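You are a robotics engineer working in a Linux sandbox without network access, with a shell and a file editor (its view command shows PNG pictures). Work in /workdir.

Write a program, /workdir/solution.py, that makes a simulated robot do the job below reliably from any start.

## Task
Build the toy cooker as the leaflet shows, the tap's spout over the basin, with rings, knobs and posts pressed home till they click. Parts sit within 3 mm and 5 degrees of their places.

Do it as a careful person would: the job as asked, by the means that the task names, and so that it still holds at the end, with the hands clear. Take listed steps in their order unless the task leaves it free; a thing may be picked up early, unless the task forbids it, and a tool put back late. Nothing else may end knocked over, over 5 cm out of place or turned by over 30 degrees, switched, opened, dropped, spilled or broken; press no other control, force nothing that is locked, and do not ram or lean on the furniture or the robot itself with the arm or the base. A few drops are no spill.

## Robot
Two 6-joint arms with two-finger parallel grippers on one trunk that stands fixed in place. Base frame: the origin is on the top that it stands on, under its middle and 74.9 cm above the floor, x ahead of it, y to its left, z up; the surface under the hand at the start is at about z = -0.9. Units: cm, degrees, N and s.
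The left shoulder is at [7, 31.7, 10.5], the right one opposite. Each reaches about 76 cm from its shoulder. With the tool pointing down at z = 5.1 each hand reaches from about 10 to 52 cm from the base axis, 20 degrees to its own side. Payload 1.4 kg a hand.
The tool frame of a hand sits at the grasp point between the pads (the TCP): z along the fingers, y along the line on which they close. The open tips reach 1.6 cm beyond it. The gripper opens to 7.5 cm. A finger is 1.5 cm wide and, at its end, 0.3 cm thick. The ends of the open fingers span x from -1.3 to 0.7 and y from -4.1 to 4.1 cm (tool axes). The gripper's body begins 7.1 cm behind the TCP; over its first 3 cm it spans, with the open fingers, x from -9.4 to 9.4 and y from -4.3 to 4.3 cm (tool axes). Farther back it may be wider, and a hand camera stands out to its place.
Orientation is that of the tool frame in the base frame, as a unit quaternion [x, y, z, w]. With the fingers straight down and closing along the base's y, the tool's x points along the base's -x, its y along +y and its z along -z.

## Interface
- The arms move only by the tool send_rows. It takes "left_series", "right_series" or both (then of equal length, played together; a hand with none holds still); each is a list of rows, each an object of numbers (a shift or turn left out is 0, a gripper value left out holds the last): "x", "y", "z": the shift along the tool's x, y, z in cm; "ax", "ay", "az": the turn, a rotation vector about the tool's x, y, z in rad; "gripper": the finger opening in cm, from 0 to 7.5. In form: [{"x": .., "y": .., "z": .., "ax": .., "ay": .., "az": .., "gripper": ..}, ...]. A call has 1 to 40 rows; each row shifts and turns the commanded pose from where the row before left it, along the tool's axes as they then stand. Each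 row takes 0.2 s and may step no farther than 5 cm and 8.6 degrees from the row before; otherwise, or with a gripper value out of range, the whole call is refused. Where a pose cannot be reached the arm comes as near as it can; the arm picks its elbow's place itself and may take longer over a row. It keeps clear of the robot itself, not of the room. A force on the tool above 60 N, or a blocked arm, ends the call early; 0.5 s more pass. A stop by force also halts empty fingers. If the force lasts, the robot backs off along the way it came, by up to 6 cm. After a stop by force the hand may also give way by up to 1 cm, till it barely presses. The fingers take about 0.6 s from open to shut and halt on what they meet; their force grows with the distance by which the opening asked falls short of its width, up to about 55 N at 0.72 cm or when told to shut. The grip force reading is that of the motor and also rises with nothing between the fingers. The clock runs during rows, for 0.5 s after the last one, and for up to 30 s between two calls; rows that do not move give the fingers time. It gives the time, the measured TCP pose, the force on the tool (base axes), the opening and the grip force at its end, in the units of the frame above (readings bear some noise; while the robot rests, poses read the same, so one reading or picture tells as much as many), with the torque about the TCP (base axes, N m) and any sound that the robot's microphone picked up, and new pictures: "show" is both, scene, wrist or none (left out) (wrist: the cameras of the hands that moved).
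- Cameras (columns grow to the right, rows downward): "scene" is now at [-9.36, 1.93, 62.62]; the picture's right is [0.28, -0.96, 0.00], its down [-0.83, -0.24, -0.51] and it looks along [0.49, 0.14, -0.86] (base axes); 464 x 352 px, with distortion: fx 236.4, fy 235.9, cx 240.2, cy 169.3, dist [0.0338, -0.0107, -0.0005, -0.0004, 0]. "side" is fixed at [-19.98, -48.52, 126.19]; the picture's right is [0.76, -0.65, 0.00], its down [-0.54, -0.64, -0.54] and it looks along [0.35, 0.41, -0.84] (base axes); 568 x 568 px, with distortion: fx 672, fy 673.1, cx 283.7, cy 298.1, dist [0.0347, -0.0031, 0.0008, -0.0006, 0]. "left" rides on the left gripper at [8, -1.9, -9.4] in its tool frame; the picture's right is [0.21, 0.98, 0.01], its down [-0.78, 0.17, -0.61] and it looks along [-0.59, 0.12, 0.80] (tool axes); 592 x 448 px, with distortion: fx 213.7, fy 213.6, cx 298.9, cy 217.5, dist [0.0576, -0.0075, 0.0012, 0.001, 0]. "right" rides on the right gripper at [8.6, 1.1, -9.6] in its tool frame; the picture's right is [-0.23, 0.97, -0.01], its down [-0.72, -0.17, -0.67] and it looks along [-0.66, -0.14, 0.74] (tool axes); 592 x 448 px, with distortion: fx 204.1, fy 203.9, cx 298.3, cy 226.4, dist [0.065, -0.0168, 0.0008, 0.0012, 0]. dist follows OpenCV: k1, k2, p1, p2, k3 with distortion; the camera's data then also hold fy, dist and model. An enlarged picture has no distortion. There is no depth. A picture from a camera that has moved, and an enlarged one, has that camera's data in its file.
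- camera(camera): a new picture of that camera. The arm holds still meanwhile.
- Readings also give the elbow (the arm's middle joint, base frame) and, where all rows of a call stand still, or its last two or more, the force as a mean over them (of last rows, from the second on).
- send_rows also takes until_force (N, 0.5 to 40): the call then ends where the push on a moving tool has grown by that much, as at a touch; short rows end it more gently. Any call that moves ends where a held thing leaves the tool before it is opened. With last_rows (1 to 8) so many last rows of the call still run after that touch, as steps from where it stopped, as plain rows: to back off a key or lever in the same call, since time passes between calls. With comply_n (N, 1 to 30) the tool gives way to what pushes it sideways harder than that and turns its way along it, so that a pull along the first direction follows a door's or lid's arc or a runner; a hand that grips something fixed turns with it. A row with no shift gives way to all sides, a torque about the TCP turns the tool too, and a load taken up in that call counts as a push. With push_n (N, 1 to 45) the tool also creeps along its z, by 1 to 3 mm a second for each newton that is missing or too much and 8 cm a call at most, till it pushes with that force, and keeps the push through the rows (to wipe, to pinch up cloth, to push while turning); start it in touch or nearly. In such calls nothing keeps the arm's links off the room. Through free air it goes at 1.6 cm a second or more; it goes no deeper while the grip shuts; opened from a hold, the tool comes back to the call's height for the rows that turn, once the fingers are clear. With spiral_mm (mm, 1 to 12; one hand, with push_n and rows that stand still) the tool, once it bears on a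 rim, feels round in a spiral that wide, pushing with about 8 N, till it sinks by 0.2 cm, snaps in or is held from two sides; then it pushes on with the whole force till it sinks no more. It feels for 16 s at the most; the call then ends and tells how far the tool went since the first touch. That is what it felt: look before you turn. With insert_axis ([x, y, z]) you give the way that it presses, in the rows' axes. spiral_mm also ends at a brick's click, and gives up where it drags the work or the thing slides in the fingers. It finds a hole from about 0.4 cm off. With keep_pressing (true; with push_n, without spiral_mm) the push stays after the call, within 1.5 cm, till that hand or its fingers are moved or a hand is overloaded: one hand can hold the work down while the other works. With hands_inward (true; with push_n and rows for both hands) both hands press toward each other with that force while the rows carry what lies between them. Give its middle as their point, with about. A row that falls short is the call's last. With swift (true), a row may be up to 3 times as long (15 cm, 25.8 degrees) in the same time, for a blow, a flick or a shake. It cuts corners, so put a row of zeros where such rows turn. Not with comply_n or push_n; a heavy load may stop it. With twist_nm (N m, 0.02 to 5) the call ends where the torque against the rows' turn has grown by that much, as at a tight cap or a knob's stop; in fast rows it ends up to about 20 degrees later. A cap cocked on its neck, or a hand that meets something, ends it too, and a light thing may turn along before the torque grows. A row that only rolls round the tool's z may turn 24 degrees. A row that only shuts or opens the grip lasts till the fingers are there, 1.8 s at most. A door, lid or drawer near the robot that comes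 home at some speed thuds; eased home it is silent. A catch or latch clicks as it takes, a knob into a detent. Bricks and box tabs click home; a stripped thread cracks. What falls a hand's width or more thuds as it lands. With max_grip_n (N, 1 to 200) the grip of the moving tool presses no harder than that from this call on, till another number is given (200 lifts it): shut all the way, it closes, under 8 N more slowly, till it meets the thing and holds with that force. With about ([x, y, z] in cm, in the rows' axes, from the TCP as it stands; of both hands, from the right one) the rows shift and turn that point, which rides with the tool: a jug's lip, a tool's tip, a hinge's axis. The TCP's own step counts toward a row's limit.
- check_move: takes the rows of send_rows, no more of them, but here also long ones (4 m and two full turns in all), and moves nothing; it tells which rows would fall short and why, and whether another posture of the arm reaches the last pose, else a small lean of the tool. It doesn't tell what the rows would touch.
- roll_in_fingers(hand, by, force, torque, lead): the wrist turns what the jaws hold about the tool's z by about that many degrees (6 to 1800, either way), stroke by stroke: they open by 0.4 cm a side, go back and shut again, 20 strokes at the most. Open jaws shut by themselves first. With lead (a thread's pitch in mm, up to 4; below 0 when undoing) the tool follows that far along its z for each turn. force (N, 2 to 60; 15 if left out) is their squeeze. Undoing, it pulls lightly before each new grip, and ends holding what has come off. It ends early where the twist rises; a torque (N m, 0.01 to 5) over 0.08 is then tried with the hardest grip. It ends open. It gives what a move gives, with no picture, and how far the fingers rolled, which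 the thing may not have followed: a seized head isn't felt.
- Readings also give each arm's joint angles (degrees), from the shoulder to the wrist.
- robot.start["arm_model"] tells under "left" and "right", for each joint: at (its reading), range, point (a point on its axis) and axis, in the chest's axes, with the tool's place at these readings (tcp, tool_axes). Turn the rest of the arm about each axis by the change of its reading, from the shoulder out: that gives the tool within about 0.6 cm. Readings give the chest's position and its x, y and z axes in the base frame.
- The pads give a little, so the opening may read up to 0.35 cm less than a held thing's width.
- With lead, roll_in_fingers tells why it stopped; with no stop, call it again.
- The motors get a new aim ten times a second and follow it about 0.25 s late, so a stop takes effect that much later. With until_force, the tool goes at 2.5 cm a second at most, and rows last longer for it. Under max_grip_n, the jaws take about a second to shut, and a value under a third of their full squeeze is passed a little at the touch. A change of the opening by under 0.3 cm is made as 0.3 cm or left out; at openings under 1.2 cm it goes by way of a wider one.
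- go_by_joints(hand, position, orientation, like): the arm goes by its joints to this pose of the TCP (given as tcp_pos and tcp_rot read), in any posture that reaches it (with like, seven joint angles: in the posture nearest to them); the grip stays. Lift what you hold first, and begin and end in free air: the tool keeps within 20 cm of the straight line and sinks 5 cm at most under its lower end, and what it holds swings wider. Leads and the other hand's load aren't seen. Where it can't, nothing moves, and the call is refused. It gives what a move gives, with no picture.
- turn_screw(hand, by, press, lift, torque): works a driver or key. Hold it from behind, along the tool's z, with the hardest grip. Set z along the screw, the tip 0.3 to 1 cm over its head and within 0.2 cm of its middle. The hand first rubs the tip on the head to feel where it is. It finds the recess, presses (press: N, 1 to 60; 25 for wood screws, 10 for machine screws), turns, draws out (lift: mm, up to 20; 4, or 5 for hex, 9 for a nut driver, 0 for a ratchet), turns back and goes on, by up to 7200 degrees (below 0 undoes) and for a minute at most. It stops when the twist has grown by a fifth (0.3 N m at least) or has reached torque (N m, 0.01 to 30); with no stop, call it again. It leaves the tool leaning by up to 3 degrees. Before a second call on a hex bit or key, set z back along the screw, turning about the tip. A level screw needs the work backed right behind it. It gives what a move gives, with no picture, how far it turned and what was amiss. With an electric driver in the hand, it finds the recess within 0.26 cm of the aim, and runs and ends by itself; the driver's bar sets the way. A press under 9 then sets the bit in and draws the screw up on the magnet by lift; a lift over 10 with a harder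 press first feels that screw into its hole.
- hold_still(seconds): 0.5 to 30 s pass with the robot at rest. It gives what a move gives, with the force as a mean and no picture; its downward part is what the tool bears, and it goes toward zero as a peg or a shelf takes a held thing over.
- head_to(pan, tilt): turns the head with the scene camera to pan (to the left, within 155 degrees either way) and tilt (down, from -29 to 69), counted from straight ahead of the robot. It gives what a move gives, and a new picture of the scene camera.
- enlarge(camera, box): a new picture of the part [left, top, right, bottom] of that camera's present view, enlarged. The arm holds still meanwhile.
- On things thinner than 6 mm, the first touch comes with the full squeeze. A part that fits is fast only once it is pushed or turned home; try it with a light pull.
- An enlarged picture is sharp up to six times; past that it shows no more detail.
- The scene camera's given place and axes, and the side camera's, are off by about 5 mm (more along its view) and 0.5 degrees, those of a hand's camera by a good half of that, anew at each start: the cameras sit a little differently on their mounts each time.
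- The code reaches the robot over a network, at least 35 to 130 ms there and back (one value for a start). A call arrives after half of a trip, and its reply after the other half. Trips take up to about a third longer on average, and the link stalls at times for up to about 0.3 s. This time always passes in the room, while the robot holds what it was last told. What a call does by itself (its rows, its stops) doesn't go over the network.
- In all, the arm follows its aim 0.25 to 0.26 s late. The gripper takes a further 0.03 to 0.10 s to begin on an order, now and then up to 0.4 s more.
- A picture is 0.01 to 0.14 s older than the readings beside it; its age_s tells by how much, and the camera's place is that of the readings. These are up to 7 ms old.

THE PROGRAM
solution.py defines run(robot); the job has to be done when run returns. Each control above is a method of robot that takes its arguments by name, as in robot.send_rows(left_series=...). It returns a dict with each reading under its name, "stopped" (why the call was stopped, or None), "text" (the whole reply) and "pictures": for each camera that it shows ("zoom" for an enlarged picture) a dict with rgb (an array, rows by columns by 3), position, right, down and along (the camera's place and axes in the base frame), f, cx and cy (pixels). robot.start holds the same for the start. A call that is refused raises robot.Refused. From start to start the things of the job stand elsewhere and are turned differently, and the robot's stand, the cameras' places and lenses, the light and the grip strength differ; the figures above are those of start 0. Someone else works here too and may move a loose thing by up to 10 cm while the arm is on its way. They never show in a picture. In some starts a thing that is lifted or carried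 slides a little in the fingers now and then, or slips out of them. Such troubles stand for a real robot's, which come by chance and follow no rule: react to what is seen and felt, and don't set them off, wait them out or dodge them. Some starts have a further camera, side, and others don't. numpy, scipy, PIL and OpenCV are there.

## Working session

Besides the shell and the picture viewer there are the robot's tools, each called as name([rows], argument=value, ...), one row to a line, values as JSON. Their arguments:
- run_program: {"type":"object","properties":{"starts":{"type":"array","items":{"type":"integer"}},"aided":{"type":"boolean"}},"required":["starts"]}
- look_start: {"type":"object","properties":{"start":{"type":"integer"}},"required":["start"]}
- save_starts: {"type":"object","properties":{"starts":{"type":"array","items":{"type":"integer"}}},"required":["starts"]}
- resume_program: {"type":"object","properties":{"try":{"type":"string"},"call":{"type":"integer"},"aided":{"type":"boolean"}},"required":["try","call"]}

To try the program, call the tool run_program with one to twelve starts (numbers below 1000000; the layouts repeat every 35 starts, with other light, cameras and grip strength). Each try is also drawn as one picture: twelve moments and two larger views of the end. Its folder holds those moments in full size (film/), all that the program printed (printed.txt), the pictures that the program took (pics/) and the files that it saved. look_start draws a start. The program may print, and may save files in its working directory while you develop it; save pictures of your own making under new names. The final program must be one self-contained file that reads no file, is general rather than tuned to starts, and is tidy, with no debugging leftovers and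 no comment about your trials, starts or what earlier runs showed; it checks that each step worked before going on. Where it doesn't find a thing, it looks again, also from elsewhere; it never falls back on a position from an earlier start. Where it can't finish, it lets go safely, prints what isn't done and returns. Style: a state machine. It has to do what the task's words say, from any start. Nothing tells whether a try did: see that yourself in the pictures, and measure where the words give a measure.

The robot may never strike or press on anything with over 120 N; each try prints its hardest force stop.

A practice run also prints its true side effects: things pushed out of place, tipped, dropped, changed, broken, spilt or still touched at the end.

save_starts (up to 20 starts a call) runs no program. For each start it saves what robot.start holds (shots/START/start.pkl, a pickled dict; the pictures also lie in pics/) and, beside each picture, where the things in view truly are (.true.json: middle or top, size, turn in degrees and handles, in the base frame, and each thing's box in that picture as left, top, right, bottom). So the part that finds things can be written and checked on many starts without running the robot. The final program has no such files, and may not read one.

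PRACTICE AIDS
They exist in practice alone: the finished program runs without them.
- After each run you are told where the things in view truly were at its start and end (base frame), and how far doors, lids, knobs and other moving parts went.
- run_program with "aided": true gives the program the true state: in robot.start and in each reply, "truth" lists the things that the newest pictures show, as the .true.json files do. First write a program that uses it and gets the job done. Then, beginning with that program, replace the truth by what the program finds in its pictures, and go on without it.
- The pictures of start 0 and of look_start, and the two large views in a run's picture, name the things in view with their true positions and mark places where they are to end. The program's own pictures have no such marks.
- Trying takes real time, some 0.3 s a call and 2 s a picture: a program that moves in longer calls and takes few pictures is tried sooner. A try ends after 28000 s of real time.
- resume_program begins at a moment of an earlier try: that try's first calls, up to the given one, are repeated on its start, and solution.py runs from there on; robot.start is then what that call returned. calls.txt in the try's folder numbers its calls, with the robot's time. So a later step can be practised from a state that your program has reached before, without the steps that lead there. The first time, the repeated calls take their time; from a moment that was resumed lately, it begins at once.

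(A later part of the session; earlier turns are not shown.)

run_program(starts=[257,258,259,260,261,262,263,264,265,266,267,268], aided=false)

```text
start 257: the program ran to its end; ended at 1156 s after 784 calls; force stops 0; side effects: none; picture: runs/039_start257/film.png
truly, at the start (base frame, cm): toy cooker block middle [30.3, -4.2, 2.9], turned 79.0 degrees; toy sink basin middle [32.6, -30.8, 0.4], turned -171.0 degrees; toy tap middle [16.5, 23.7, 0.0], turned 116.0 degrees; tiled back board middle [41.8, 27.1, 4.8], turned 93.0 degrees; red toy plank middle [39.9, -46.5, -0.1], turned 73.0 degrees; toy hob ring middle [23.5, -35.3, -0.1], turned -13.0 degrees; toy hob ring middle [15.4, -53.0, -0.1], turned -151.0 degrees; red toy knob middle [21.3, -43.2, 0.1], turned -25.0 degrees; red toy knob middle [17.1, -22.5, 0.1], turned -119.0 degrees; blue toy knob middle [44.6, -11.2, 0.1], turned -42.0 degrees; grooved post middle [36.3, 35.2, 6.8], turned 93.0 degrees; grooved post middle [37.3, 18.5, 6.8], turned 93.0 degrees; parts rest middle [39.0, 27.0, 0.2], turned -87.0 degrees; leaflet middle [62.4, -16.5, 12.0], turned -99.0 degrees; pencil case middle [53.3, -66.2, 2.4], turned -115.0 degrees; ball of twine middle [77.9, 39.2, 2.6], turned -56.0 degrees
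truly, at the end (base frame, cm): toy cooker block middle [30.3, -4.2, 2.9], turned 79.0 degrees; toy sink basin middle [32.2, 2.5, 5.1], turned -121.0 degrees; toy tap middle [29.2, 3.0, 7.1], turned 79.0 degrees; tiled back board middle [23.6, -2.9, 10.7], turned 79.0 degrees; red toy plank middle [23.6, -2.9, 16.7], turned -101.0 degrees; toy hob ring middle [28.3, -12.7, 6.3], turned 51.0 degrees; toy hob ring middle [29.6, -6.1, 6.3], turned -28.0 degrees; red toy knob middle [34.4, -13.9, 6.5], turned 54.0 degrees; red toy knob middle [35.7, -7.3, 6.5], turned -100.0 degrees; blue toy knob middle [37.5, 1.4, 6.5], turned -68.0 degrees; grooved post middle [25.9, 8.5, 10.4], turned 78.0 degrees; grooved post middle [21.4, -14.3, 10.4], turned 79.0 degrees
The cooker is built.

start 258: the program ran to its end; ended at 1233 s after 828 calls; force stops 0; side effects: none; picture: runs/039_start258/film.png
truly, at the start (base frame, cm): toy cooker block middle [26.0, 7.8, 3.0], turned 24.0 degrees; toy sink basin middle [11.4, -17.2, 0.4], turned -126.0 degrees; toy tap middle [28.9, 38.8, -0.1], turned 12.0 degrees; tiled back board middle [47.6, 34.5, 4.9], turned 82.0 degrees; red toy plank middle [42.8, -26.8, -0.1], turned -105.0 degrees; toy hob ring middle [49.2, -31.5, -0.2], turned -99.0 degrees; toy hob ring middle [27.9, -33.0, -0.2], turned -144.0 degrees; red toy knob middle [28.9, -22.9, 0.1], turned 105.0 degrees; red toy knob middle [37.4, -23.4, 0.1], turned 3.0 degrees; blue toy knob middle [26.6, -15.8, 0.1], turned 88.0 degrees; grooved post middle [44.2, 43.7, 6.9], turned 82.0 degrees; grooved post middle [41.8, 26.6, 6.9], turned 82.0 degrees; parts rest middle [45.2, 34.8, 0.2], turned -98.0 degrees; leaflet middle [65.8,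 -6.0, 12.7], turned -93.0 degrees; pencil case middle [65.0, -57.6, 1.9], turned -71.0 degrees
truly, at the end (base frame, cm): toy cooker block middle [25.8, 4.1, 3.0], turned 84.0 degrees; toy sink basin middle [27.2, 11.0, 5.1], turned -58.0 degrees; toy tap middle [24.0, 11.4, 7.3], turned 84.0 degrees; tiled back board middle [18.9, 4.9, 10.9], turned -96.0 degrees; red toy plank middle [18.9, 4.9, 17.1], turned -96.0 degrees; toy hob ring middle [25.3, 2.1, 6.4], turned -60.0 degrees; toy hob ring middle [24.5, -4.7, 6.4], turned -91.0 degrees; red toy knob middle [30.9, -5.4, 6.7], turned 113.0 degrees; red toy knob middle [31.6, 1.4, 6.7], turned 11.0 degrees; blue toy knob middle [32.6, 10.4, 6.7], turned 112.0 degrees; grooved post middle [17.6, -7.0, 10.6], turned -96.0 degrees; grooved post middle [20.2, 16.7, 10.6], turned 83.0 degrees
The cooker is built.

start 259: the program ran to its end; ended at 1249 s after 839 calls; force stops 0; side effects: none; picture: runs/039_start259/film.png
truly, at the start (base frame, cm): toy cooker block middle [29.8, 12.3, 3.6], turned 28.0 degrees; toy sink basin middle [35.8, -30.2, 1.1], turned 127.0 degrees; toy tap middle [15.4, 35.0, 0.7], turned 39.0 degrees; tiled back board middle [37.2, 42.0, 5.5], turned 107.0 degrees; red toy plank middle [44.7, -21.8, 0.7], turned 6.0 degrees; toy hob ring middle [13.5, -10.3, 0.6], turned 129.0 degrees; toy hob ring middle [36.6, -8.2, 0.6], turned -24.0 degrees; red toy knob middle [48.1, -5.3, 0.8], turned 132.0 degrees; red toy knob middle [16.7, -28.7, 0.8], turned 69.0 degrees; blue toy knob middle [19.1, -19.1, 0.8], turned -121.0 degrees; grooved post middle [30.6, 48.5, 7.3], turned -76.0 degrees; grooved post middle [35.4, 32.9, 7.3], turned 107.0 degrees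; parts rest middle [35.0, 41.3, 0.9], turned -73.0 degrees; leaflet middle [64.6, 15.3, 12.9], turned -80.0 degrees; pencil case middle [67.2, -33.4, 3.0], turned -34.0 degrees
truly, at the end (base frame, cm): toy cooker block middle [29.8, 12.3, 3.6], turned 29.0 degrees; toy sink basin middle [36.0, 15.0, 5.6], turned -136.0 degrees; toy tap middle [34.5, 17.7, 7.7], turned 28.0 degrees; tiled back board middle [26.6, 18.2, 11.1], turned 29.0 degrees; red toy plank middle [26.6, 18.2, 17.0], turned 29.0 degrees; toy hob ring middle [28.0, 11.7, 6.9], turned 173.0 degrees; toy hob ring middle [22.2, 8.6, 6.9], turned 20.0 degrees; red toy knob middle [30.9, 6.4, 7.1], turned -169.0 degrees; red toy knob middle [25.1, 3.2, 7.1], turned 81.0 degrees; blue toy knob middle [38.4, 10.5, 7.1], turned -107.0 degrees; grooved post middle [16.7, 12.7, 10.9], turned -152.0 degrees; grooved post middle [36.6, 23.6, 10.9], turned 29.0 degrees
take: the basin has moved
The cooker is built.

start 260: the program ran to its end; ended at 1366 s after 881 calls; force stops 0; side effects: none; picture: runs/039_start260/film.png
truly, at the start (base frame, cm): toy cooker block middle [30.4, 15.6, 3.2], turned -96.0 degrees; toy sink basin middle [14.6, -9.6, 0.7], turned 85.0 degrees; toy tap middle [13.2, 44.8, 0.2], turned -7.0 degrees; tiled back board middle [45.8, 51.9, 5.2], turned 91.0 degrees; red toy plank middle [41.8, -12.2, 0.2], turned -93.0 degrees; toy hob ring middle [9.8, 4.8, 0.1], turned -96.0 degrees; toy hob ring middle [25.7, -33.4, 0.1], turned 76.0 degrees; red toy knob middle [41.6, -28.7, 0.4], turned 96.0 degrees; red toy knob middle [33.8, -6.2, 0.4], turned -63.0 degrees; blue toy knob middle [58.5, -15.7, 0.4], turned -144.0 degrees; grooved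 post middle [41.0, 60.4, 7.1], turned 91.0 degrees; grooved post middle [41.3, 43.3, 7.1], turned 92.0 degrees; parts rest middle [43.4, 51.9, 0.5], turned -89.0 degrees; pencil case middle [63.0, -33.7, 2.2], turned -54.0 degrees; leaflet middle [66.8, 17.1, 12.9], turned -102.0 degrees
truly, at the end (base frame, cm): toy cooker block middle [30.3, 19.9, 3.2], turned -169.0 degrees; toy sink basin middle [23.3, 19.2, 5.4], turned 171.0 degrees; toy tap middle [23.8, 16.1, 7.5], turned -169.0 degrees; tiled back board middle [31.6, 13.1, 11.1], turned 11.0 degrees; red toy plank middle [31.5, 13.1, 17.2], turned 11.0 degrees; toy hob ring middle [39.0, 21.3, 6.6], turned -85.0 degrees; toy hob ring middle [32.3, 20.0, 6.6], turned 177.0 degrees; red toy knob middle [37.8, 27.5, 6.9], turned -13.0 degrees; red toy knob middle [31.1, 26.2, 6.9], turned -66.0 degrees; blue toy knob middle [22.2, 24.5, 6.9], turned -74.0 degrees; grooved post middle [43.2, 15.4, 10.9], turned 10.0 degrees; grooved post middle [19.9, 10.9, 10.9], turned 10.0 degrees
The cooker is built.

start 261: the program ran to its end; ended at 1201 s after 813 calls; force stops 0; side effects: none; picture: runs/039_start261/film.png
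truly, at the start (base frame, cm): toy cooker block middle [30.9, 11.8, 3.6], turned -2.0 degrees; toy sink basin middle [23.2, -15.9, 1.0], turned 134.0 degrees; toy tap middle [58.8, 28.1, 0.6], turned -49.0 degrees; tiled back board middle [41.4, 39.4, 5.5], turned 58.0 degrees; red toy plank middle [32.4, -39.5, 0.5], turned -106.0 degrees; toy hob ring middle [13.8, -8.3, 0.5], turned 37.0 degrees; toy hob ring middle [35.7, -6.4, 0.5], turned 163.0 degrees; red toy knob middle [46.3, -22.7, 0.7], turned -85.0 degrees; red toy knob middle [25.7, -29.5, 0.7], turned -165.0 degrees; blue toy knob middle [32.9, -21.2, 0.7], turned -107.0 degrees; grooved post middle [42.1, 49.1, 7.5], turned 58.0 degrees; grooved post middle [32.9, 34.6, 7.5], turned 60.0 degrees; parts rest middle [39.4, 40.7, 0.8], turned -122.0 degrees; leaflet middle [55.0, 0.1, 12.0], turned -107.0 degrees; pencil case middle [57.2, -59.5, 2.8], turned -92.0 degrees
truly, at the end (base frame, cm): toy cooker block middle [30.9, 11.8, 3.6], turned -2.0 degrees; toy sink basin middle [37.9, 11.0, 5.7], turned 178.0 degrees; toy tap middle [38.0, 14.2, 7.9], turned -2.0 degrees; tiled back board middle [31.0, 18.8, 11.5], turned -1.0 degrees; red toy plank middle [31.0, 18.8, 17.6], turned -2.0 degrees; toy hob ring middle [28.9, 12.2, 7.0], turned 66.0 degrees; toy hob ring middle [22.0, 12.4, 7.0], turned -168.0 degrees; red toy knob middle [21.9, 6.0, 7.3], turned -86.0 degrees; red toy knob middle [28.7, 5.8, 7.3], turned -91.0 degrees; blue toy knob middle [37.8, 5.6, 7.3], turned -64.0 degrees; grooved post middle [42.9, 18.5, 11.2], turned -2.0 degrees; grooved post middle [19.2, 19.1, 11.2], turned -2.0 degrees
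The cooker is built.

start 262: the program ran to its end; ended at 1180 s after 824 calls; force stops 0; side effects: none; picture: runs/039_start262/film.png
truly, at the start (base frame, cm): toy cooker block middle [29.0, -17.6, 3.3], turned 174.0 degrees; toy sink basin middle [26.1, -77.1, 0.9], turned -69.0 degrees; toy tap middle [37.6, 0.6, 0.5], turned 96.0 degrees; tiled back board middle [26.9, 7.1, 5.1], turned 108.0 degrees; red toy plank middle [46.0, -56.1, 0.5], turned -85.0 degrees; toy hob ring middle [25.8, -50.8, 0.4], turned -11.0 degrees; toy hob ring middle [52.9, -59.1, 0.4], turned -159.0 degrees; red toy knob middle [44.0, -29.7, 0.6], turned 12.0 degrees; red toy knob middle [22.7, -32.9, 0.6], turned -100.0 degrees; blue toy knob middle [12.3, -57.4, 0.6], turned 39.0 degrees; grooved post middle [20.3, 13.3, 6.9], turned 108.0 degrees; grooved post middle [25.3, -1.8, 6.9], turned 108.0 degrees; ball of twine middle [51.4, 29.4, 3.1], turned -92.0 degrees; leaflet middle [60.1, -23.0, 12.3], turned -69.0 degrees; parts rest middle [24.8, 6.4, 0.7], turned -72.0 degrees
truly, at the end (base frame, cm): toy cooker block middle [29.0, -17.6, 3.3], turned 174.0 degrees; toy sink basin middle [22.5, -16.4, 5.3], turned 31.0 degrees; toy tap middle [22.2, -19.4, 7.3], turned 174.0 degrees; tiled back board middle [28.3, -24.0, 10.6], turned -6.0 degrees; red toy plank middle [28.3, -24.0, 16.3], turned -6.0 degrees; toy hob ring middle [37.1, -18.7, 6.5], turned 58.0 degrees; toy hob ring middle [30.8, -18.1, 6.5], turned -120.0 degrees; red toy knob middle [31.4, -12.2, 6.7], turned 81.0 degrees; red toy knob middle [37.7, -12.9, 6.7], turned -17.0 degrees; blue toy knob middle [23.0, -11.4, 6.7], turned -177.0 degrees; grooved post middle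 [17.3, -22.9, 10.4], turned -6.0 degrees; grooved post middle [39.3, -25.1, 10.4], turned -6.0 degrees
The cooker is built.

start 263: the program ran to its end; ended at 1497 s after 1013 calls; force stops 0; side effects: none; picture: runs/039_start263/film.png
truly, at the start (base frame, cm): toy cooker block middle [24.4, 29.9, 3.7], turned -93.0 degrees; toy sink basin middle [26.8, -6.4, 1.0], turned 24.0 degrees; toy tap middle [50.1, 46.5, 0.6], turned -19.0 degrees; tiled back board middle [29.2, 59.1, 5.8], turned 66.0 degrees; red toy plank middle [39.9, -3.9, 0.5], turned -98.0 degrees; toy hob ring middle [16.2, -4.9, 0.4], turned 112.0 degrees; toy hob ring middle [46.9, 33.8, 0.4], turned -145.0 degrees; red toy knob middle [14.0, -18.4, 0.7], turned 60.0 degrees; red toy knob middle [27.4, 9.5, 0.7], turned 85.0 degrees; blue toy knob middle [17.6, 4.1, 0.7], turned -128.0 degrees; grooved post middle [28.5, 69.3, 7.9], turned 67.0 degrees; grooved post middle [21.0, 52.9, 7.9], turned 66.0 degrees; pencil case middle [63.7, -26.9, 2.7], turned -82.0 degrees; leaflet middle [67.7, 26.1, 13.7], turned -95.0 degrees; parts rest middle [26.8, 60.2, 0.8], turned -114.0 degrees
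truly, at the end (base frame, cm): toy cooker block middle [32.2, 22.1, 3.7], turned -167.0 degrees; toy sink basin middle [24.8, 21.1, 6.0], turned 51.0 degrees; toy tap middle [25.5, 17.8, 8.2], turned -167.0 degrees; tiled back board middle [33.7, 15.0, 12.1], turned 13.0 degrees; red toy plank middle [33.7, 15.0, 18.5], turned 13.0 degrees; toy hob ring middle [34.3, 22.3, 7.3], turned 170.0 degrees; toy hob ring middle [41.3, 23.9, 7.3], turned -162.0 degrees; red toy knob middle [32.8, 28.8, 7.6], turned 133.0 degrees; red toy knob middle [39.8, 30.4, 7.6], turned 172.0 degrees; blue toy knob middle [23.5, 26.7, 7.6], turned -131.0 degrees; grooved post middle [46.0, 17.8, 11.8], turned 12.0 degrees; grooved post middle [21.6, 12.2, 11.8], turned 13.0 degrees
check: the tap does not sit right
The cooker is built.

start 264: the program ran to its end; ended at 1256 s after 838 calls; force stops 0; side effects: none; picture: runs/039_start264/film.png
truly, at the start (base frame, cm): toy cooker block middle [25.4, 26.0, 3.3], turned -80.0 degrees; toy sink basin middle [28.4, -4.9, 0.8], turned 161.0 degrees; toy tap middle [42.5, 46.5, 0.4], turned -55.0 degrees; tiled back board middle [22.8, 54.3, 5.2], turned -92.0 degrees; red toy plank middle [42.4, -9.8, 0.3], turned -52.0 degrees; toy hob ring middle [56.6, -3.2, 0.3], turned 107.0 degrees; toy hob ring middle [19.8, 4.3, 0.3], turned 84.0 degrees; red toy knob middle [6.1, 7.1, 0.5], turned 104.0 degrees; red toy knob middle [24.3, -22.9, 0.5], turned 45.0 degrees; blue toy knob middle [18.9, -6.7, 0.5], turned 137.0 degrees; grooved post middle [18.6, 62.8, 7.1], turned 88.0 degrees; grooved post middle [18.0, 46.1, 7.1], turned 88.0 degrees; leaflet middle [61.2, 29.3, 13.5], turned -87.0 degrees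; parts rest middle [20.5, 54.4, 0.6], turned -92.0 degrees; pencil case middle [71.5, -22.6, 2.5], turned -55.0 degrees
truly, at the end (base frame, cm): toy cooker block middle [32.7, 22.6, 3.3], turned -21.0 degrees; toy sink basin middle [38.9, 19.6, 5.4], turned -159.0 degrees; toy tap middle [40.0, 22.5, 7.5], turned -21.0 degrees; tiled back board middle [35.1, 28.9, 11.0], turned 159.0 degrees; red toy plank middle [35.1, 29.0, 17.0], turned -21.0 degrees; toy hob ring middle [24.8, 26.0, 6.7], turned 176.0 degrees; toy hob ring middle [31.0, 23.6, 6.7], turned 123.0 degrees; red toy knob middle [22.5, 20.2, 6.9], turned -97.0 degrees; red toy knob middle [28.8, 17.8, 6.9], turned 114.0 degrees; blue toy knob middle [37.0, 14.7, 6.9], turned 131.0 degrees; grooved post middle [46.0, 24.8, 10.8], turned -21.0 degrees; grooved post middle [24.3, 33.1, 10.8], turned -21.0 degrees
The cooker is built.

start 265: the program ran to its end; ended at 1376 s after 894 calls; force stops 0; side effects: none; picture: runs/039_start265/film.png
truly, at the start (base frame, cm): toy cooker block middle [23.5, -23.2, 3.5], turned 112.0 degrees; toy sink basin middle [48.0, -9.0, 0.9], turned 7.0 degrees; toy tap middle [38.5, -7.4, 0.5], turned -168.0 degrees; tiled back board middle [26.6, 10.5, 5.5], turned 59.0 degrees; red toy plank middle [49.6, -32.2, 0.4], turned -88.0 degrees; toy hob ring middle [20.3, -51.4, 0.4], turned -133.0 degrees; toy hob ring middle [38.9, -53.1, 0.4], turned -42.0 degrees; red toy knob middle [38.6, -41.9, 0.6], turned 103.0 degrees; red toy knob middle [21.9, -43.2, 0.6], turned -60.0 degrees; blue toy knob middle [13.1, -55.3, 0.6], turned 74.0 degrees; grooved post middle [27.1, 20.3, 7.4], turned 59.0 degrees; grooved post middle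 [18.2, 5.5, 7.4], turned 59.0 degrees; parts rest middle [24.5, 11.8, 0.7], turned -121.0 degrees; leaflet middle [63.1, -9.5, 12.3], turned -78.0 degrees; ball of twine middle [64.4, 36.5, 3.0], turned -95.0 degrees
truly, at the end (base frame, cm): toy cooker block middle [30.4, -16.1, 3.5], turned 67.0 degrees; toy sink basin middle [33.7, -9.8, 5.7], turned -114.0 degrees; toy tap middle [30.8, -8.5, 7.8], turned 68.0 degrees; tiled back board middle [24.0, -13.3, 11.4], turned 67.0 degrees; red toy plank middle [24.0, -13.4, 17.6], turned -113.0 degrees; toy hob ring middle [26.7, -24.1, 6.9], turned -51.0 degrees; toy hob ring middle [29.4, -17.8, 6.9], turned 9.0 degrees; red toy knob middle [32.6, -26.6, 7.2], turned 125.0 degrees; red toy knob middle [35.2, -20.3, 7.2], turned 7.0 degrees; blue toy knob middle [38.8, -11.9, 7.2], turned 156.0 degrees; grooved post middle [28.6, -2.4, 11.2], turned 66.0 degrees; grooved post middle [19.4, -24.4, 11.2], turned 67.0 degrees
The cooker is built.

start 266: the program ran to its end; ended at 1162 s after 829 calls; force stops 0; side effects: none; picture: runs/039_start266/film.png
truly, at the start (base frame, cm): toy cooker block middle [27.8, 6.9, 3.2], turned 10.0 degrees; toy sink basin middle [15.8, -20.9, 0.8], turned -52.0 degrees; toy tap middle [27.8, 60.0, 0.3], turned -9.0 degrees; tiled back board middle [30.6, 43.0, 5.0], turned -89.0 degrees; red toy plank middle [44.9, -14.5, 0.3], turned -80.0 degrees; toy hob ring middle [23.0, -33.3, 0.2], turned 158.0 degrees; toy hob ring middle [11.5, -9.4, 0.2], turned 171.0 degrees; red toy knob middle [52.1, -11.0, 0.5], turned -47.0 degrees; red toy knob middle [30.4, -6.2, 0.5], turned 154.0 degrees; blue toy knob middle [39.6, -25.9, 0.5], turned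 167.0 degrees; grooved post middle [26.1, 50.9, 6.8], turned -89.0 degrees; grooved post middle [26.4, 35.0, 6.8], turned -89.0 degrees; leaflet middle [56.4, 27.2, 12.0], turned -70.0 degrees; parts rest middle [28.3, 43.0, 0.6], turned -89.0 degrees; pencil case middle [71.2, -35.5, 2.4], turned -94.0 degrees
truly, at the end (base frame, cm): toy cooker block middle [27.8, 6.9, 3.2], turned 10.0 degrees; toy sink basin middle [34.3, 7.5, 5.2], turned -132.0 degrees; toy tap middle [33.9, 10.5, 7.1], turned 11.0 degrees; tiled back board middle [26.7, 13.3, 10.5], turned -170.0 degrees; red toy plank middle [26.6, 13.3, 16.2], turned -169.0 degrees; toy hob ring middle [25.9, 6.9, 6.3], turned 153.0 degrees; toy hob ring middle [19.7, 5.7, 6.3], turned -179.0 degrees; red toy knob middle [20.7, -0.1, 6.6], turned 23.0 degrees; red toy knob middle [27.0, 1.0, 6.6], turned 165.0 degrees; blue toy knob middle [35.3, 2.6, 6.6], turned -93.0 degrees; grooved post middle [37.5, 15.3, 10.3], turned -170.0 degrees; grooved post middle [15.8, 11.3, 10.3], turned -170.0 degrees
take: the ring has moved
The cooker is built.

start 267: the program ran to its end; ended at 1157 s after 783 calls; force stops 0; side effects: none; picture: runs/039_start267/film.png
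truly, at the start (base frame, cm): toy cooker block middle [23.5, 4.6, 3.0], turned -78.0 degrees; toy sink basin middle [54.7, -22.4, 0.4], turned -128.0 degrees; toy tap middle [41.5, 16.6, -0.1], turned -159.0 degrees; tiled back board middle [43.5, 37.7, 5.0], turned 92.0 degrees; red toy plank middle [45.6, -17.2, -0.1], turned -79.0 degrees; toy hob ring middle [16.1, -26.3, -0.2], turned -11.0 degrees; toy hob ring middle [41.9, 5.7, -0.2], turned -89.0 degrees; red toy knob middle [38.7, -30.7, 0.1], turned 68.0 degrees; red toy knob middle [3.1, -8.8, 0.1], turned -13.0 degrees; blue toy knob middle [27.5, -29.7, 0.1], turned 68.0 degrees; grooved post middle [38.4, 46.2, 7.0], turned 92.0 degrees; grooved post middle [39.2, 28.7, 7.0], turned 92.0 degrees; parts rest middle [41.0, 37.6, 0.2], turned -88.0 degrees; leaflet middle [62.0, 7.1, 12.3], turned -81.0 degrees; pencil case middle [63.7, -50.0, 2.1], turned -144.0 degrees; ball of twine middle [57.7, 63.4, 2.5], turned -16.0 degrees
truly, at the end (base frame, cm): toy cooker block middle [23.5, 4.6, 3.0], turned -78.0 degrees; toy sink basin middle [24.4, -2.7, 5.2], turned -72.0 degrees; toy tap middle [27.6, -2.0, 7.4], turned -78.0 degrees; tiled back board middle [30.4, 6.0, 11.1], turned -78.0 degrees; red toy plank middle [30.5, 6.0, 17.4], turned -78.0 degrees; toy hob ring middle [23.4, 6.6, 6.5], turned -30.0 degrees; toy hob ring middle [21.9, 13.5, 6.5], turned -106.0 degrees; red toy knob middle [17.0, 5.3, 6.8], turned 95.0 degrees; red toy knob middle [15.6, 12.1, 6.8], turned -2.0 degrees; blue toy knob middle [19.0, -3.8, 6.8], turned 95.0 degrees; grooved post middle [33.0, -5.9, 10.9], turned -77.0 degrees; grooved post middle [27.9, 17.9, 10.9], turned 102.0 degrees
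take: the tap is not where it was
The cooker is built.

start 268: the program ran to its end; ended at 1221 s after 849 calls; force stops 0; side effects: none; picture: runs/039_start268/film.png
truly, at the start (base frame, cm): toy cooker block middle [38.3, 10.6, 3.5], turned -146.0 degrees; toy sink basin middle [32.8, -14.8, 1.2], turned -89.0 degrees; toy tap middle [33.8, 35.0, 0.8], turned 94.0 degrees; tiled back board middle [54.3, 40.3, 5.4], turned 83.0 degrees; red toy plank middle [42.4, -28.4, 0.7], turned 79.0 degrees; toy hob ring middle [6.8, -11.5, 0.7], turned -27.0 degrees; toy hob ring middle [16.3, -20.2, 0.7], turned 128.0 degrees; red toy knob middle [22.1, -7.0, 0.9], turned -34.0 degrees; red toy knob middle [33.4, -34.3, 0.9], turned -41.0 degrees; blue toy knob middle [41.8, -12.3, 0.9], turned 132.0 degrees; grooved post middle [51.0, 48.7, 7.2], turned 83.0 degrees; grooved post middle [49.1, 32.9, 7.2], turned 82.0 degrees; parts rest middle [52.1, 40.6, 1.0], turned -97.0 degrees; pencil case middle [56.9, -54.7, 2.8], turned -65.0 degrees; leaflet middle [64.8, -3.3, 12.7], turned -96.0 degrees
truly, at the end (base frame, cm): toy cooker block middle [29.9, 10.7, 3.5], turned -174.0 degrees; toy sink basin middle [23.3, 10.5, 5.5], turned -53.0 degrees; toy tap middle [23.7, 7.5, 7.5], turned -174.0 degrees; tiled back board middle [30.5, 4.3, 10.9], turned 7.0 degrees; red toy plank middle [30.5, 4.3, 16.5], turned 6.0 degrees; toy hob ring middle [38.0, 11.3, 6.7], turned -36.0 degrees; toy hob ring middle [31.7, 10.6, 6.7], turned 165.0 degrees; red toy knob middle [37.4, 17.2, 6.9], turned 63.0 degrees; red toy knob middle [31.1, 16.4, 6.9], turned 56.0 degrees; blue toy knob middle [22.8, 15.5, 6.9], turned 140.0 degrees;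 grooved post middle [41.5, 5.5, 10.6], turned 7.0 degrees; grooved post middle [19.7, 3.1, 10.6], turned 6.0 degrees
The cooker is built.
```

```bash
cd /workdir; grep -n "TROUBLE" runs/039_start263/notes.txt; ./nt 039_start263 | grep -v "confirm" | sed -n '/SEATED tap/,$p' | cut -c1-140 | head -60; for r in runs/039_*; do echo -n "$(basename $r) snaps $(grep -c 'HEARD snap' $r/notes.txt) other: $(grep HEARD $r/notes.txt | grep -vc snap) urges $(grep -c 'urge 1.0' $r/notes.txt) press $(grep -c '== PRESS' $r/notes.txt);  "; done
```

```text
626:[942 183] TROUBLE the tap does not sit right
[406 140] SEATED tap 0.08 -0.09 0.6 False
[418 140] review tap 0.56 0.00
[418 140] review basin 0.68 0.73
[418 141] CHOSE ring 2.1 left 0 home tilt 0
[458 144] SEATED ring 0.01 0.02 0.1 True
[467 144] review tap 0.58 0.56
[467 144] review basin 0.69 0.73
[467 145] CHOSE ring 2.1 left 0 home tilt 0
[515 147] SEATED ring 0.03 0.01 0.2 True
[523 148] review tap 0.63 0.58
[523 148] review basin 0.69 0.73
[523 149] CHOSE red knob 2.0 left 0 home tilt 0
[569 151] SEATED red knob 0.01 0.01 0.8 True
[576 151] review tap 0.64 0.63
[576 151] review basin 0.68 0.73
[576 152] CHOSE red knob 3.0 left 3 home tilt 24
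[621 154] SEATED red knob 0.01 0.03 0.3 True
[627 154] review tap 0.60 0.64
[627 154] review basin 0.68 0.73
[627 155] CHOSE blue knob 2.0 left 0 home tilt 0
[670 157] SEATED blue knob 0.01 0.03 0.8 True
[675 157] review tap 0.63 0.64
[675 157] review basin 0.70 0.73
[675 157] CHOSE post 1.4 left 10 home tilt 25
[692 159] rest stays 0.81 65 [-0.12 0.05 -0.02 0.01 -0. -0.74]
[730 163] SEATED post 0.03 -0.03 0.6 True
[735 163] review tap 0.62 0.64
[735 163] review basin 0.68 0.73
[735 163] CHOSE post 1.5 left 58 home tilt 18
[755 165] rest stays 0.81 192 [-0.02 -0.02 -0.01 -0.04 -0.04 -0.07]
[793 169] SEATED post 0.01 -0.05 0.8 True
[798 170] review tap 0.56 0.64
[798 170] review basin 0.68 0.73
[798 170] CHOSE board 2.2 left 129 home tilt 41
[818 171] rest stays 0.78 74 [-0.13 -0.03 0.04 0.01 -0. 0.04]
[872 175] SEATED board 0.03 0.07 0.4 False
[877 175] review board 0.84 0.00
[877 175] review tap 0.42 0.64
[877 175] review basin 0.71 0.73
[877 175] CHOSE plank 2.6 left 96 home tilt 31
[926 179] SEATED plank 0.10 -0.09 0.3 False
[931 180] review plank 0.55 0.00
[931 180] review tap 0.39 0.64
[936 181] SEATED tap 0.04 0.29 2.6 False
[939 182] SEATED tap 0.04 0.52 2.6 False
[942 183] SEATED tap 0.45 0.22 2.3 False
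[942 183] TROUBLE the tap does not sit right
[952 184] CHOSE tap 3.5 left 210 home tilt 24
[1003 188] SEATED tap 0.06 -0.05 1.4 False
[1013 189] review tap 0.36 0.00
[1013 189] review plank 0.56 0.55
[1013 189] review basin 0.71 0.73
039_start257 snaps 7 other: 0 urges 1 press 0;  039_start258 snaps 7 other: 0 urges 0 press 0;  039_start259 snaps 7 other: 0 urges 0 press 0;  039_start260 snaps 7 other: 0 urges 3 press 0;  039_start261 snaps 7 other: 0 urges 1 press 1;  039_start262 snaps 7 other: 0 urges 0 press 0;  039_start263 snaps 7 other: 0 urges 1 press 2;  039_start264 snaps 7 other: 0 urges 3 press 0;  039_start265 snaps 7 other: 0 urges 0 press 0;  039_start266 snaps 7 other: 0 urges 2 press 0;  039_start267 snaps 7 other: 0 urges 1 press 0;  039_start268 snaps 7 other: 0 urges 2 press 0;  
```

```bash
cd /workdir && awk -F'[][ ]' '$2>=931 && $2<=1003' runs/039_start263/notes.txt | grep -v "enter\|lower" | cut -c1-150; d=runs/039_start263/ov; ls $d | awk -F_ '$1>=930 && $1<=943' | tr '\n' ' '; ./mm 3 560 $d/934_measure1_?.jpg  $d/940_measure4_?.jpg
```

```text
[931 180]   review plank 0.55 0.00
[931 180]   review tap 0.39 0.64
[932 180] == CHECK
[936 180] measure q 0.75 0.50 n 176 276 blk [-0.04 -0.08 -0.01  0.   -0.11 -0.16] part [ 0.01 -0.08  0.27  0.12  2.26 -1.33]
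[936 181] measure q 0.72 0.51 n 187 273 blk [-0.03 -0.07 -0.03  0.01 -0.13 -0.14] part [ 0.17 -0.06  0.51  0.52 -1.44 -0.96]
[936 181] SEATED tap 0.04 0.29 2.6 False
[936 181] == PRESS
[936 181] == CHECK
[939 182] measure q 0.75 0.45 n 180 270 blk [ 0.03  0.01 -0.02  0.02 -0.08  0.05] part [ 0.07  0.    0.18 -0.58  0.02  0.42]
[939 182] measure q 0.75 0.51 n 183 269 blk [ 0.03  0.02 -0.02  0.02 -0.08  0.05] part [ 0.3   0.05 -0.19 -0.1  -1.26  1.33]
[939 182] SEATED tap 0.04 0.52 2.6 False
[939 182] == PRESS
[939 182] == CHECK
[942 183] measure q 0.72 0.49 n 188 278 blk [ 0.02  0.02 -0.03  0.02 -0.05  0.02] part [ 0.06  0.01 -0.    0.21 -0.9   0.2 ]
[942 183] measure q 0.74 0.54 n 184 268 blk [ 0.02  0.01 -0.02  0.02 -0.04  0.01] part [ 0.32  0.07 -0.32  1.16 -4.49 -0.13]
[942 183] SEATED tap 0.45 0.22 2.3 False
[942 183] TROUBLE the tap does not sit right
[942 183] == RECOVER
[948 183] == SURVEY
[952 184] == REVIEW
[952 184] == ARRANGE
[952 184] == CHOOSE
[952 184] CHOSE tap 3.5 left 210 home tilt 24
[952 184] == TAKE
[958 184] locate tap q 0.54 c 0.48 [-0.23 -0.09  0.1   0.08 -0.04  0.7 ] ['0.83', '0.54']
[964 185] locate tap q 0.68 c -0.21 [ 0.03 -0.24 -0.04  0.05  0.56  0.5 ] ['0.79', '0.68']
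[965 185] at grasp [-0.08 -0.01  0.02  0.13  0.12 -0.12]
[966 185] width 1.4 1.40 [-0.04  0.06  0.16 -0.32 -0.09 -0.2 ]
[968 185] == PLACE
[972 186] measure q 0.87 0.94 n 94 33 blk [ 0.03  0.15  0.   -0.01  0.02 -0.12] part [ 0.05  0.02 -0.09 -1.46 -0.3  -0.5 ]
[979 187] measure q 0.77 0.75 n 72 120 blk [ 0.05 -0.04 -0.06 -0.07  0.1   0.18] part [-0.09  0.11 -0.16  0.84  0.59 -0.01]
[997 187] measure q 0.71 0.69 n 51 54 blk [ 0.06  0.07  0.01  0.   -0.   -0.14] part [-0.01  0.05  0.01  0.33  0.11 -0.08]
[999 188] == CHECK
[1003 188] measure q 0.77 0.71 n 68 201 blk [-0.06  0.03 -0.03  0.01  0.03  0.06] part [-0.05 -0.   -0.09 -0.22 -0.71  1.18]
[1003 188] SEATED tap 0.06 -0.05 1.4 False
[1003 188] == SURVEY
933_measure1_0.jpg 933_measure1_1.jpg 933_measure1_2.jpg 933_measure4_0.jpg 933_measure4_1.jpg 933_measure4_2.jpg 937_measure1_0.jpg 937_measure1_1.jpg 937_measure1_2.jpg 937_measure4_0.jpg 937_measure4_1.jpg 937_measure4_2.jpg 940_measure1_0.jpg 940_measure1_1.jpg 940_measure1_2.jpg 940_measure4_0.jpg 940_measure4_1.jpg 940_measure4_2.jpg [ WARN:0@0.008] global loadsave.cpp:275 findDecoder imread_('runs/039_start263/ov/934_measure1_?.jpg'): can't open/read file: check file path/integrity
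Traceback (most recent call last):
  File "/workdir/./mm", line 6, in <module>
    I=[cv2.resize(i,None,fx=k,fy=k,interpolation=cv2.INTER_AREA if k<1 else cv2.INTER_CUBIC) for i in I for k in [min(w/i.shape[1],.76*w/i.shape[0])]]
                                                                                                                        ^^^^^^^
AttributeError: 'NoneType' object has no attribute 'shape'
```

View /workdir/v/a.png

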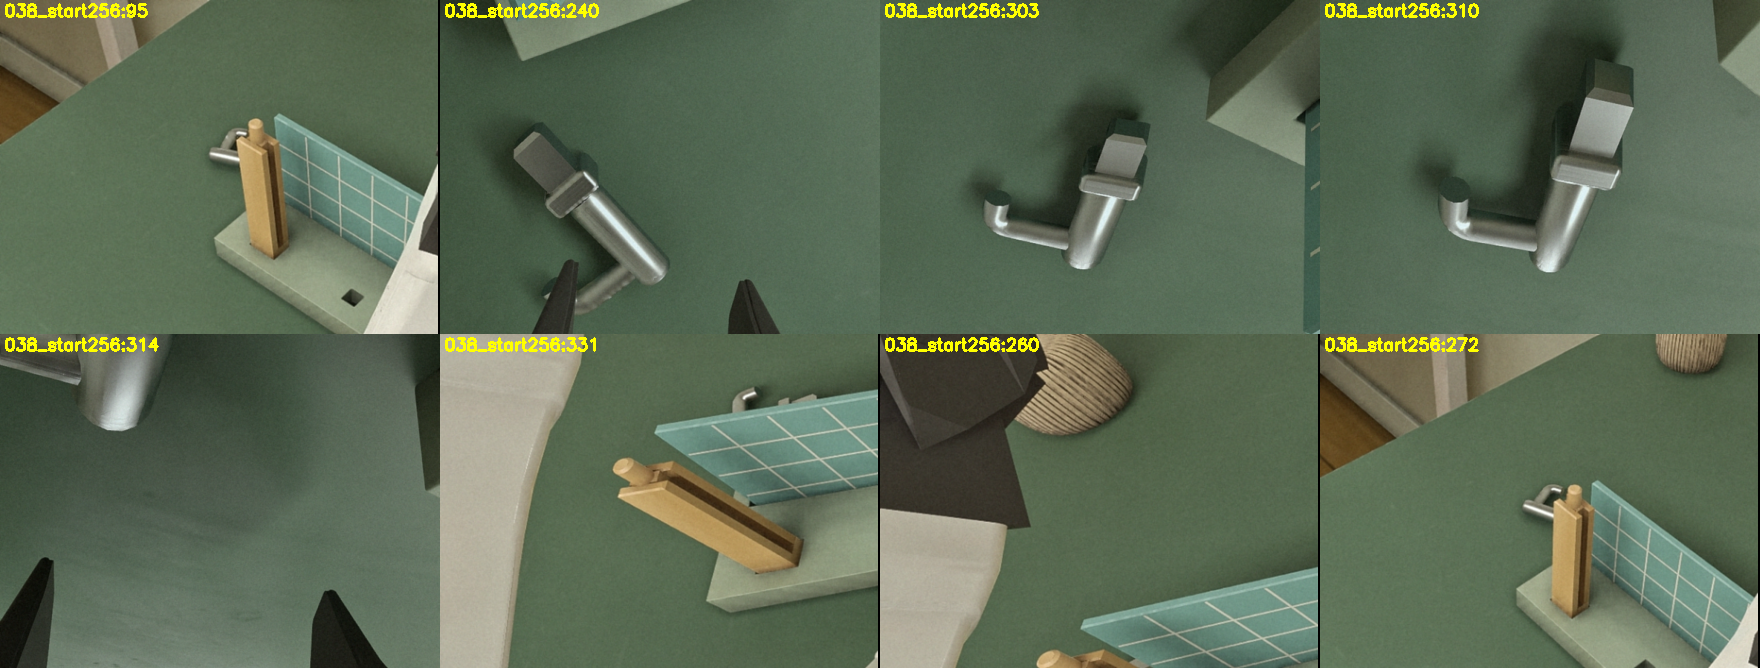

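```bash
cd /workdir && d=runs/039_start263/ov; rm v/a.png; ./mm 3 560 $d/933_measure1_?.jpg
```

```text
(no output)
```

View /workdir/v/a.png

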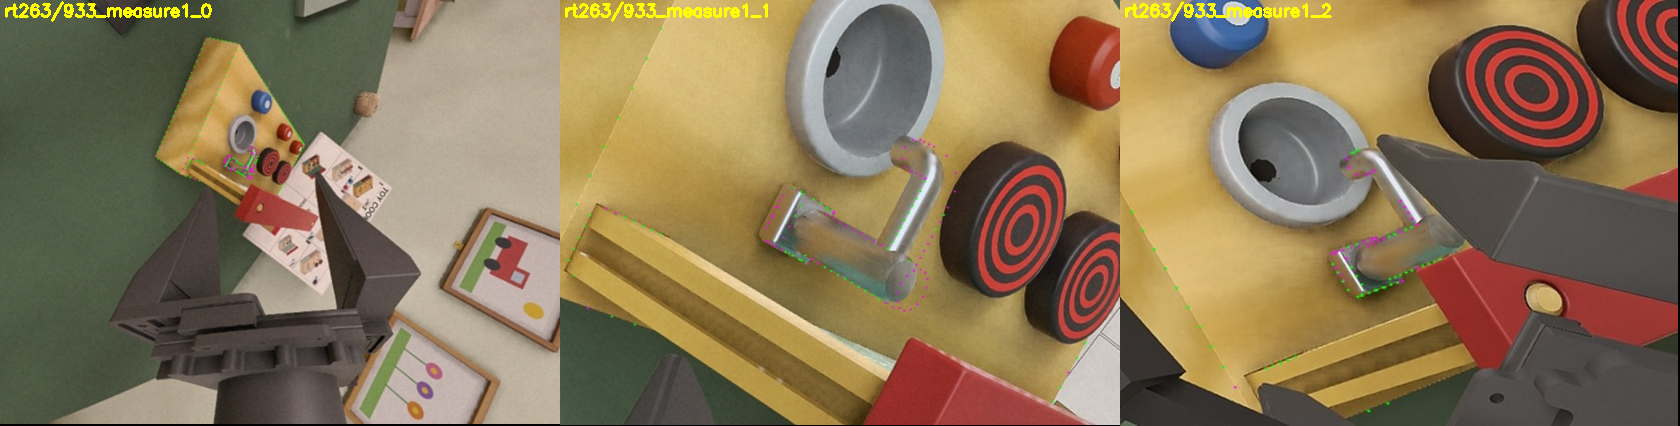

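```bash
cd /workdir && for f in runs/0[23]*/notes.txt; do awk -v f=$(dirname $f | cut -c6-) '/== /{prev=cur; cur=$NF} /review/{r=$0} /measure q/{m=$5" "$6} /SEATED|TROUBLE/{ if(prev=="REVIEW" && cur=="CHECK") print f, r, "|", m, "|", $0}' $f; done | cut -c1-170; echo; grep -h "SEATED tap" runs/03[36789]*/notes.txt | awk '{print $5,$6,$7}' | sort -k2 -n | awk '{printf "%s/%s/%s  ",$1,$2,$3}'
```

```text
022_start52 [767 88]   review board 0.36 0.75 | 0.72 0.59 | [770 88] SEATED board 0.02 0.05 0.3 False
022_start57 [342 54]   review basin 0.18 0.70 | 0.78 0.75 | [347 56] SEATED basin 0.31 1.03 19.4 False
022_start86 [1013 98]   review board 0.20 0.73 | 0.76 0.60 | [1016 99] SEATED board 0.08 0.09 0.6 False
029_start62 [739 75]   review tap 0.30 0.59 | 0.75 0.62 | [744 76] SEATED tap 0.02 -0.05 1.5 False
029_start63 [678 106]   review tap 0.29 0.49 | 0.81 0.73 | [683 107] SEATED tap 0.04 -0.01 1.1 False
029_start64 [918 171]   review tap 0.46 0.75 | 0.79 0.73 | [923 172] SEATED tap 0.03 -0.09 1.1 False
029_start88 [920 114]   review tap 0.35 0.61 | 0.80 0.76 | [924 115] SEATED tap 0.08 0.00 0.5 False
031_start109 [895 184]   review board 0.23 0.75 | 0.87 0.70 | [898 185] SEATED board 0.04 0.11 0.5 False
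031_start139 [905 170]   review board 0.47 0.86 | 0.71 0.67 | [909 171] SEATED board 0.01 0.06 0.2 False
033_start156 [822 133]   review board 0.27 0.73 | 0.74 0.25 | [825 134] SEATED board 0.06 0.07 0.6 False
033_start157 [831 85]   review board 0.15 0.74 | 0.77 0.58 | [834 86] SEATED board 0.04 0.10 0.6 False
035_start212 [1133 478]   review tap 0.52 0.88 | 0.78 0.61 | [1138 479] SEATED tap 0.00 -0.07 2.8 False
035_start213 [853 124]   review tap 0.27 0.47 | 0.88 0.68 | [857 125] SEATED tap 0.01 -0.00 0.8 False
035_start213 [958 133]   review tap 0.30 0.58 | 0.85 0.68 | [962 134] SEATED tap 0.03 -0.09 1.0 False
036_start222 [814 106]   review board 0.19 0.70 | 0.81 0.78 | [818 107] SEATED board 0.05 -0.09 0.4 False
036_start227 [820 102]   review board 0.45 0.78 | 0.80 0.25 | [823 103] SEATED board 0.02 0.01 0.4 False
036_start230 [870 168]   review basin 0.44 0.76 | 0.82 0.81 | [874 169] SEATED basin 0.03 -0.08 0.4 False
037_start233 [841 173]   review tap 0.33 0.67 | 0.87 0.72 | [845 174] SEATED tap 0.01 -0.01 0.8 False
037_start234 [932 197]   review tap 0.45 0.74 | 0.81 0.68 | [936 198] SEATED tap 0.10 -0.01 1.4 False
037_start235 [833 105]   review board 0.43 0.73 | 0.62 0.83 | [837 106] SEATED board 0.02 0.05 0.4 False
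037_start242 [844 149]   review board 0.25 0.78 | 0.87 0.67 | [849 150] SEATED board 0.10 0.05 0.5 False
038_start256 [1072 213]   review tap 0.36 0.74 | 0.77 0.71 | [1076 214] SEATED tap 0.01 -0.03 0.2 False
039_start261 [803 151]   review board 0.23 0.75 | 0.77 0.58 | [808 152] SEATED board 0.04 0.06 0.4 False
039_start262 [819 110]   review board 0.49 0.83 | 0.81 0.61 | [822 111] SEATED board 0.03 0.01 0.2 False
039_start263 [931 180]   review tap 0.39 0.64 | 0.72 0.51 | [936 181] SEATED tap 0.04 0.29 2.6 False

0.01/-0.10/0.4  0.07/-0.10/0.2  0.02/-0.09/0.6  0.03/-0.09/0.6  0.04/-0.09/0.2  0.04/-0.09/0.4  0.04/-0.09/0.9  0.08/-0.09/0.6  0.09/-0.09/0.6  0.03/-0.08/0.4  0.03/-0.08/0.5  0.03/-0.08/0.7  0.03/-0.08/0.7  0.04/-0.08/0.2  0.04/-0.08/0.3  0.04/-0.08/0.6  0.05/-0.08/0.5  0.05/-0.08/0.6  0.06/-0.08/0.4  0.06/-0.08/0.5  0.06/-0.08/0.9  0.07/-0.08/0.7  0.08/-0.08/0.7  0.08/-0.08/0.7  0.10/-0.08/0.5  0.03/-0.07/0.4  0.03/-0.07/0.6  0.04/-0.07/0.2  0.04/-0.07/0.6  0.04/-0.07/0.6  0.04/-0.07/0.8  0.05/-0.07/0.1  0.05/-0.07/0.4  0.05/-0.07/0.7  0.05/-0.07/0.8  0.05/-0.07/1.0  0.05/-0.07/1.0  0.08/-0.07/0.8  0.03/-0.06/0.8  0.04/-0.06/0.6  0.04/-0.06/0.7  0.04/-0.06/0.8  0.04/-0.06/1.1  0.07/-0.06/0.8  0.07/-0.06/1.2  0.02/-0.05/0.9  0.03/-0.05/0.4  0.03/-0.05/0.6  0.06/-0.05/0.6  0.06/-0.05/1.4  0.02/-0.04/1.2  0.04/-0.04/0.6  0.04/-0.04/0.7  0.05/-0.04/0.1  0.05/-0.04/0.8  0.07/-0.04/0.9  0.01/-0.03/0.2  0.01/-0.01/0.8  0.05/-0.01/1.5  0.10/-0.01/1.4  0.04/0.00/0.8  0.04/0.03/1.2  0.04/0.09/1.9  0.05/0.14/1.6  0.45/0.22/2.3  0.04/0.29/2.6  0.04/0.52/2.6  
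```

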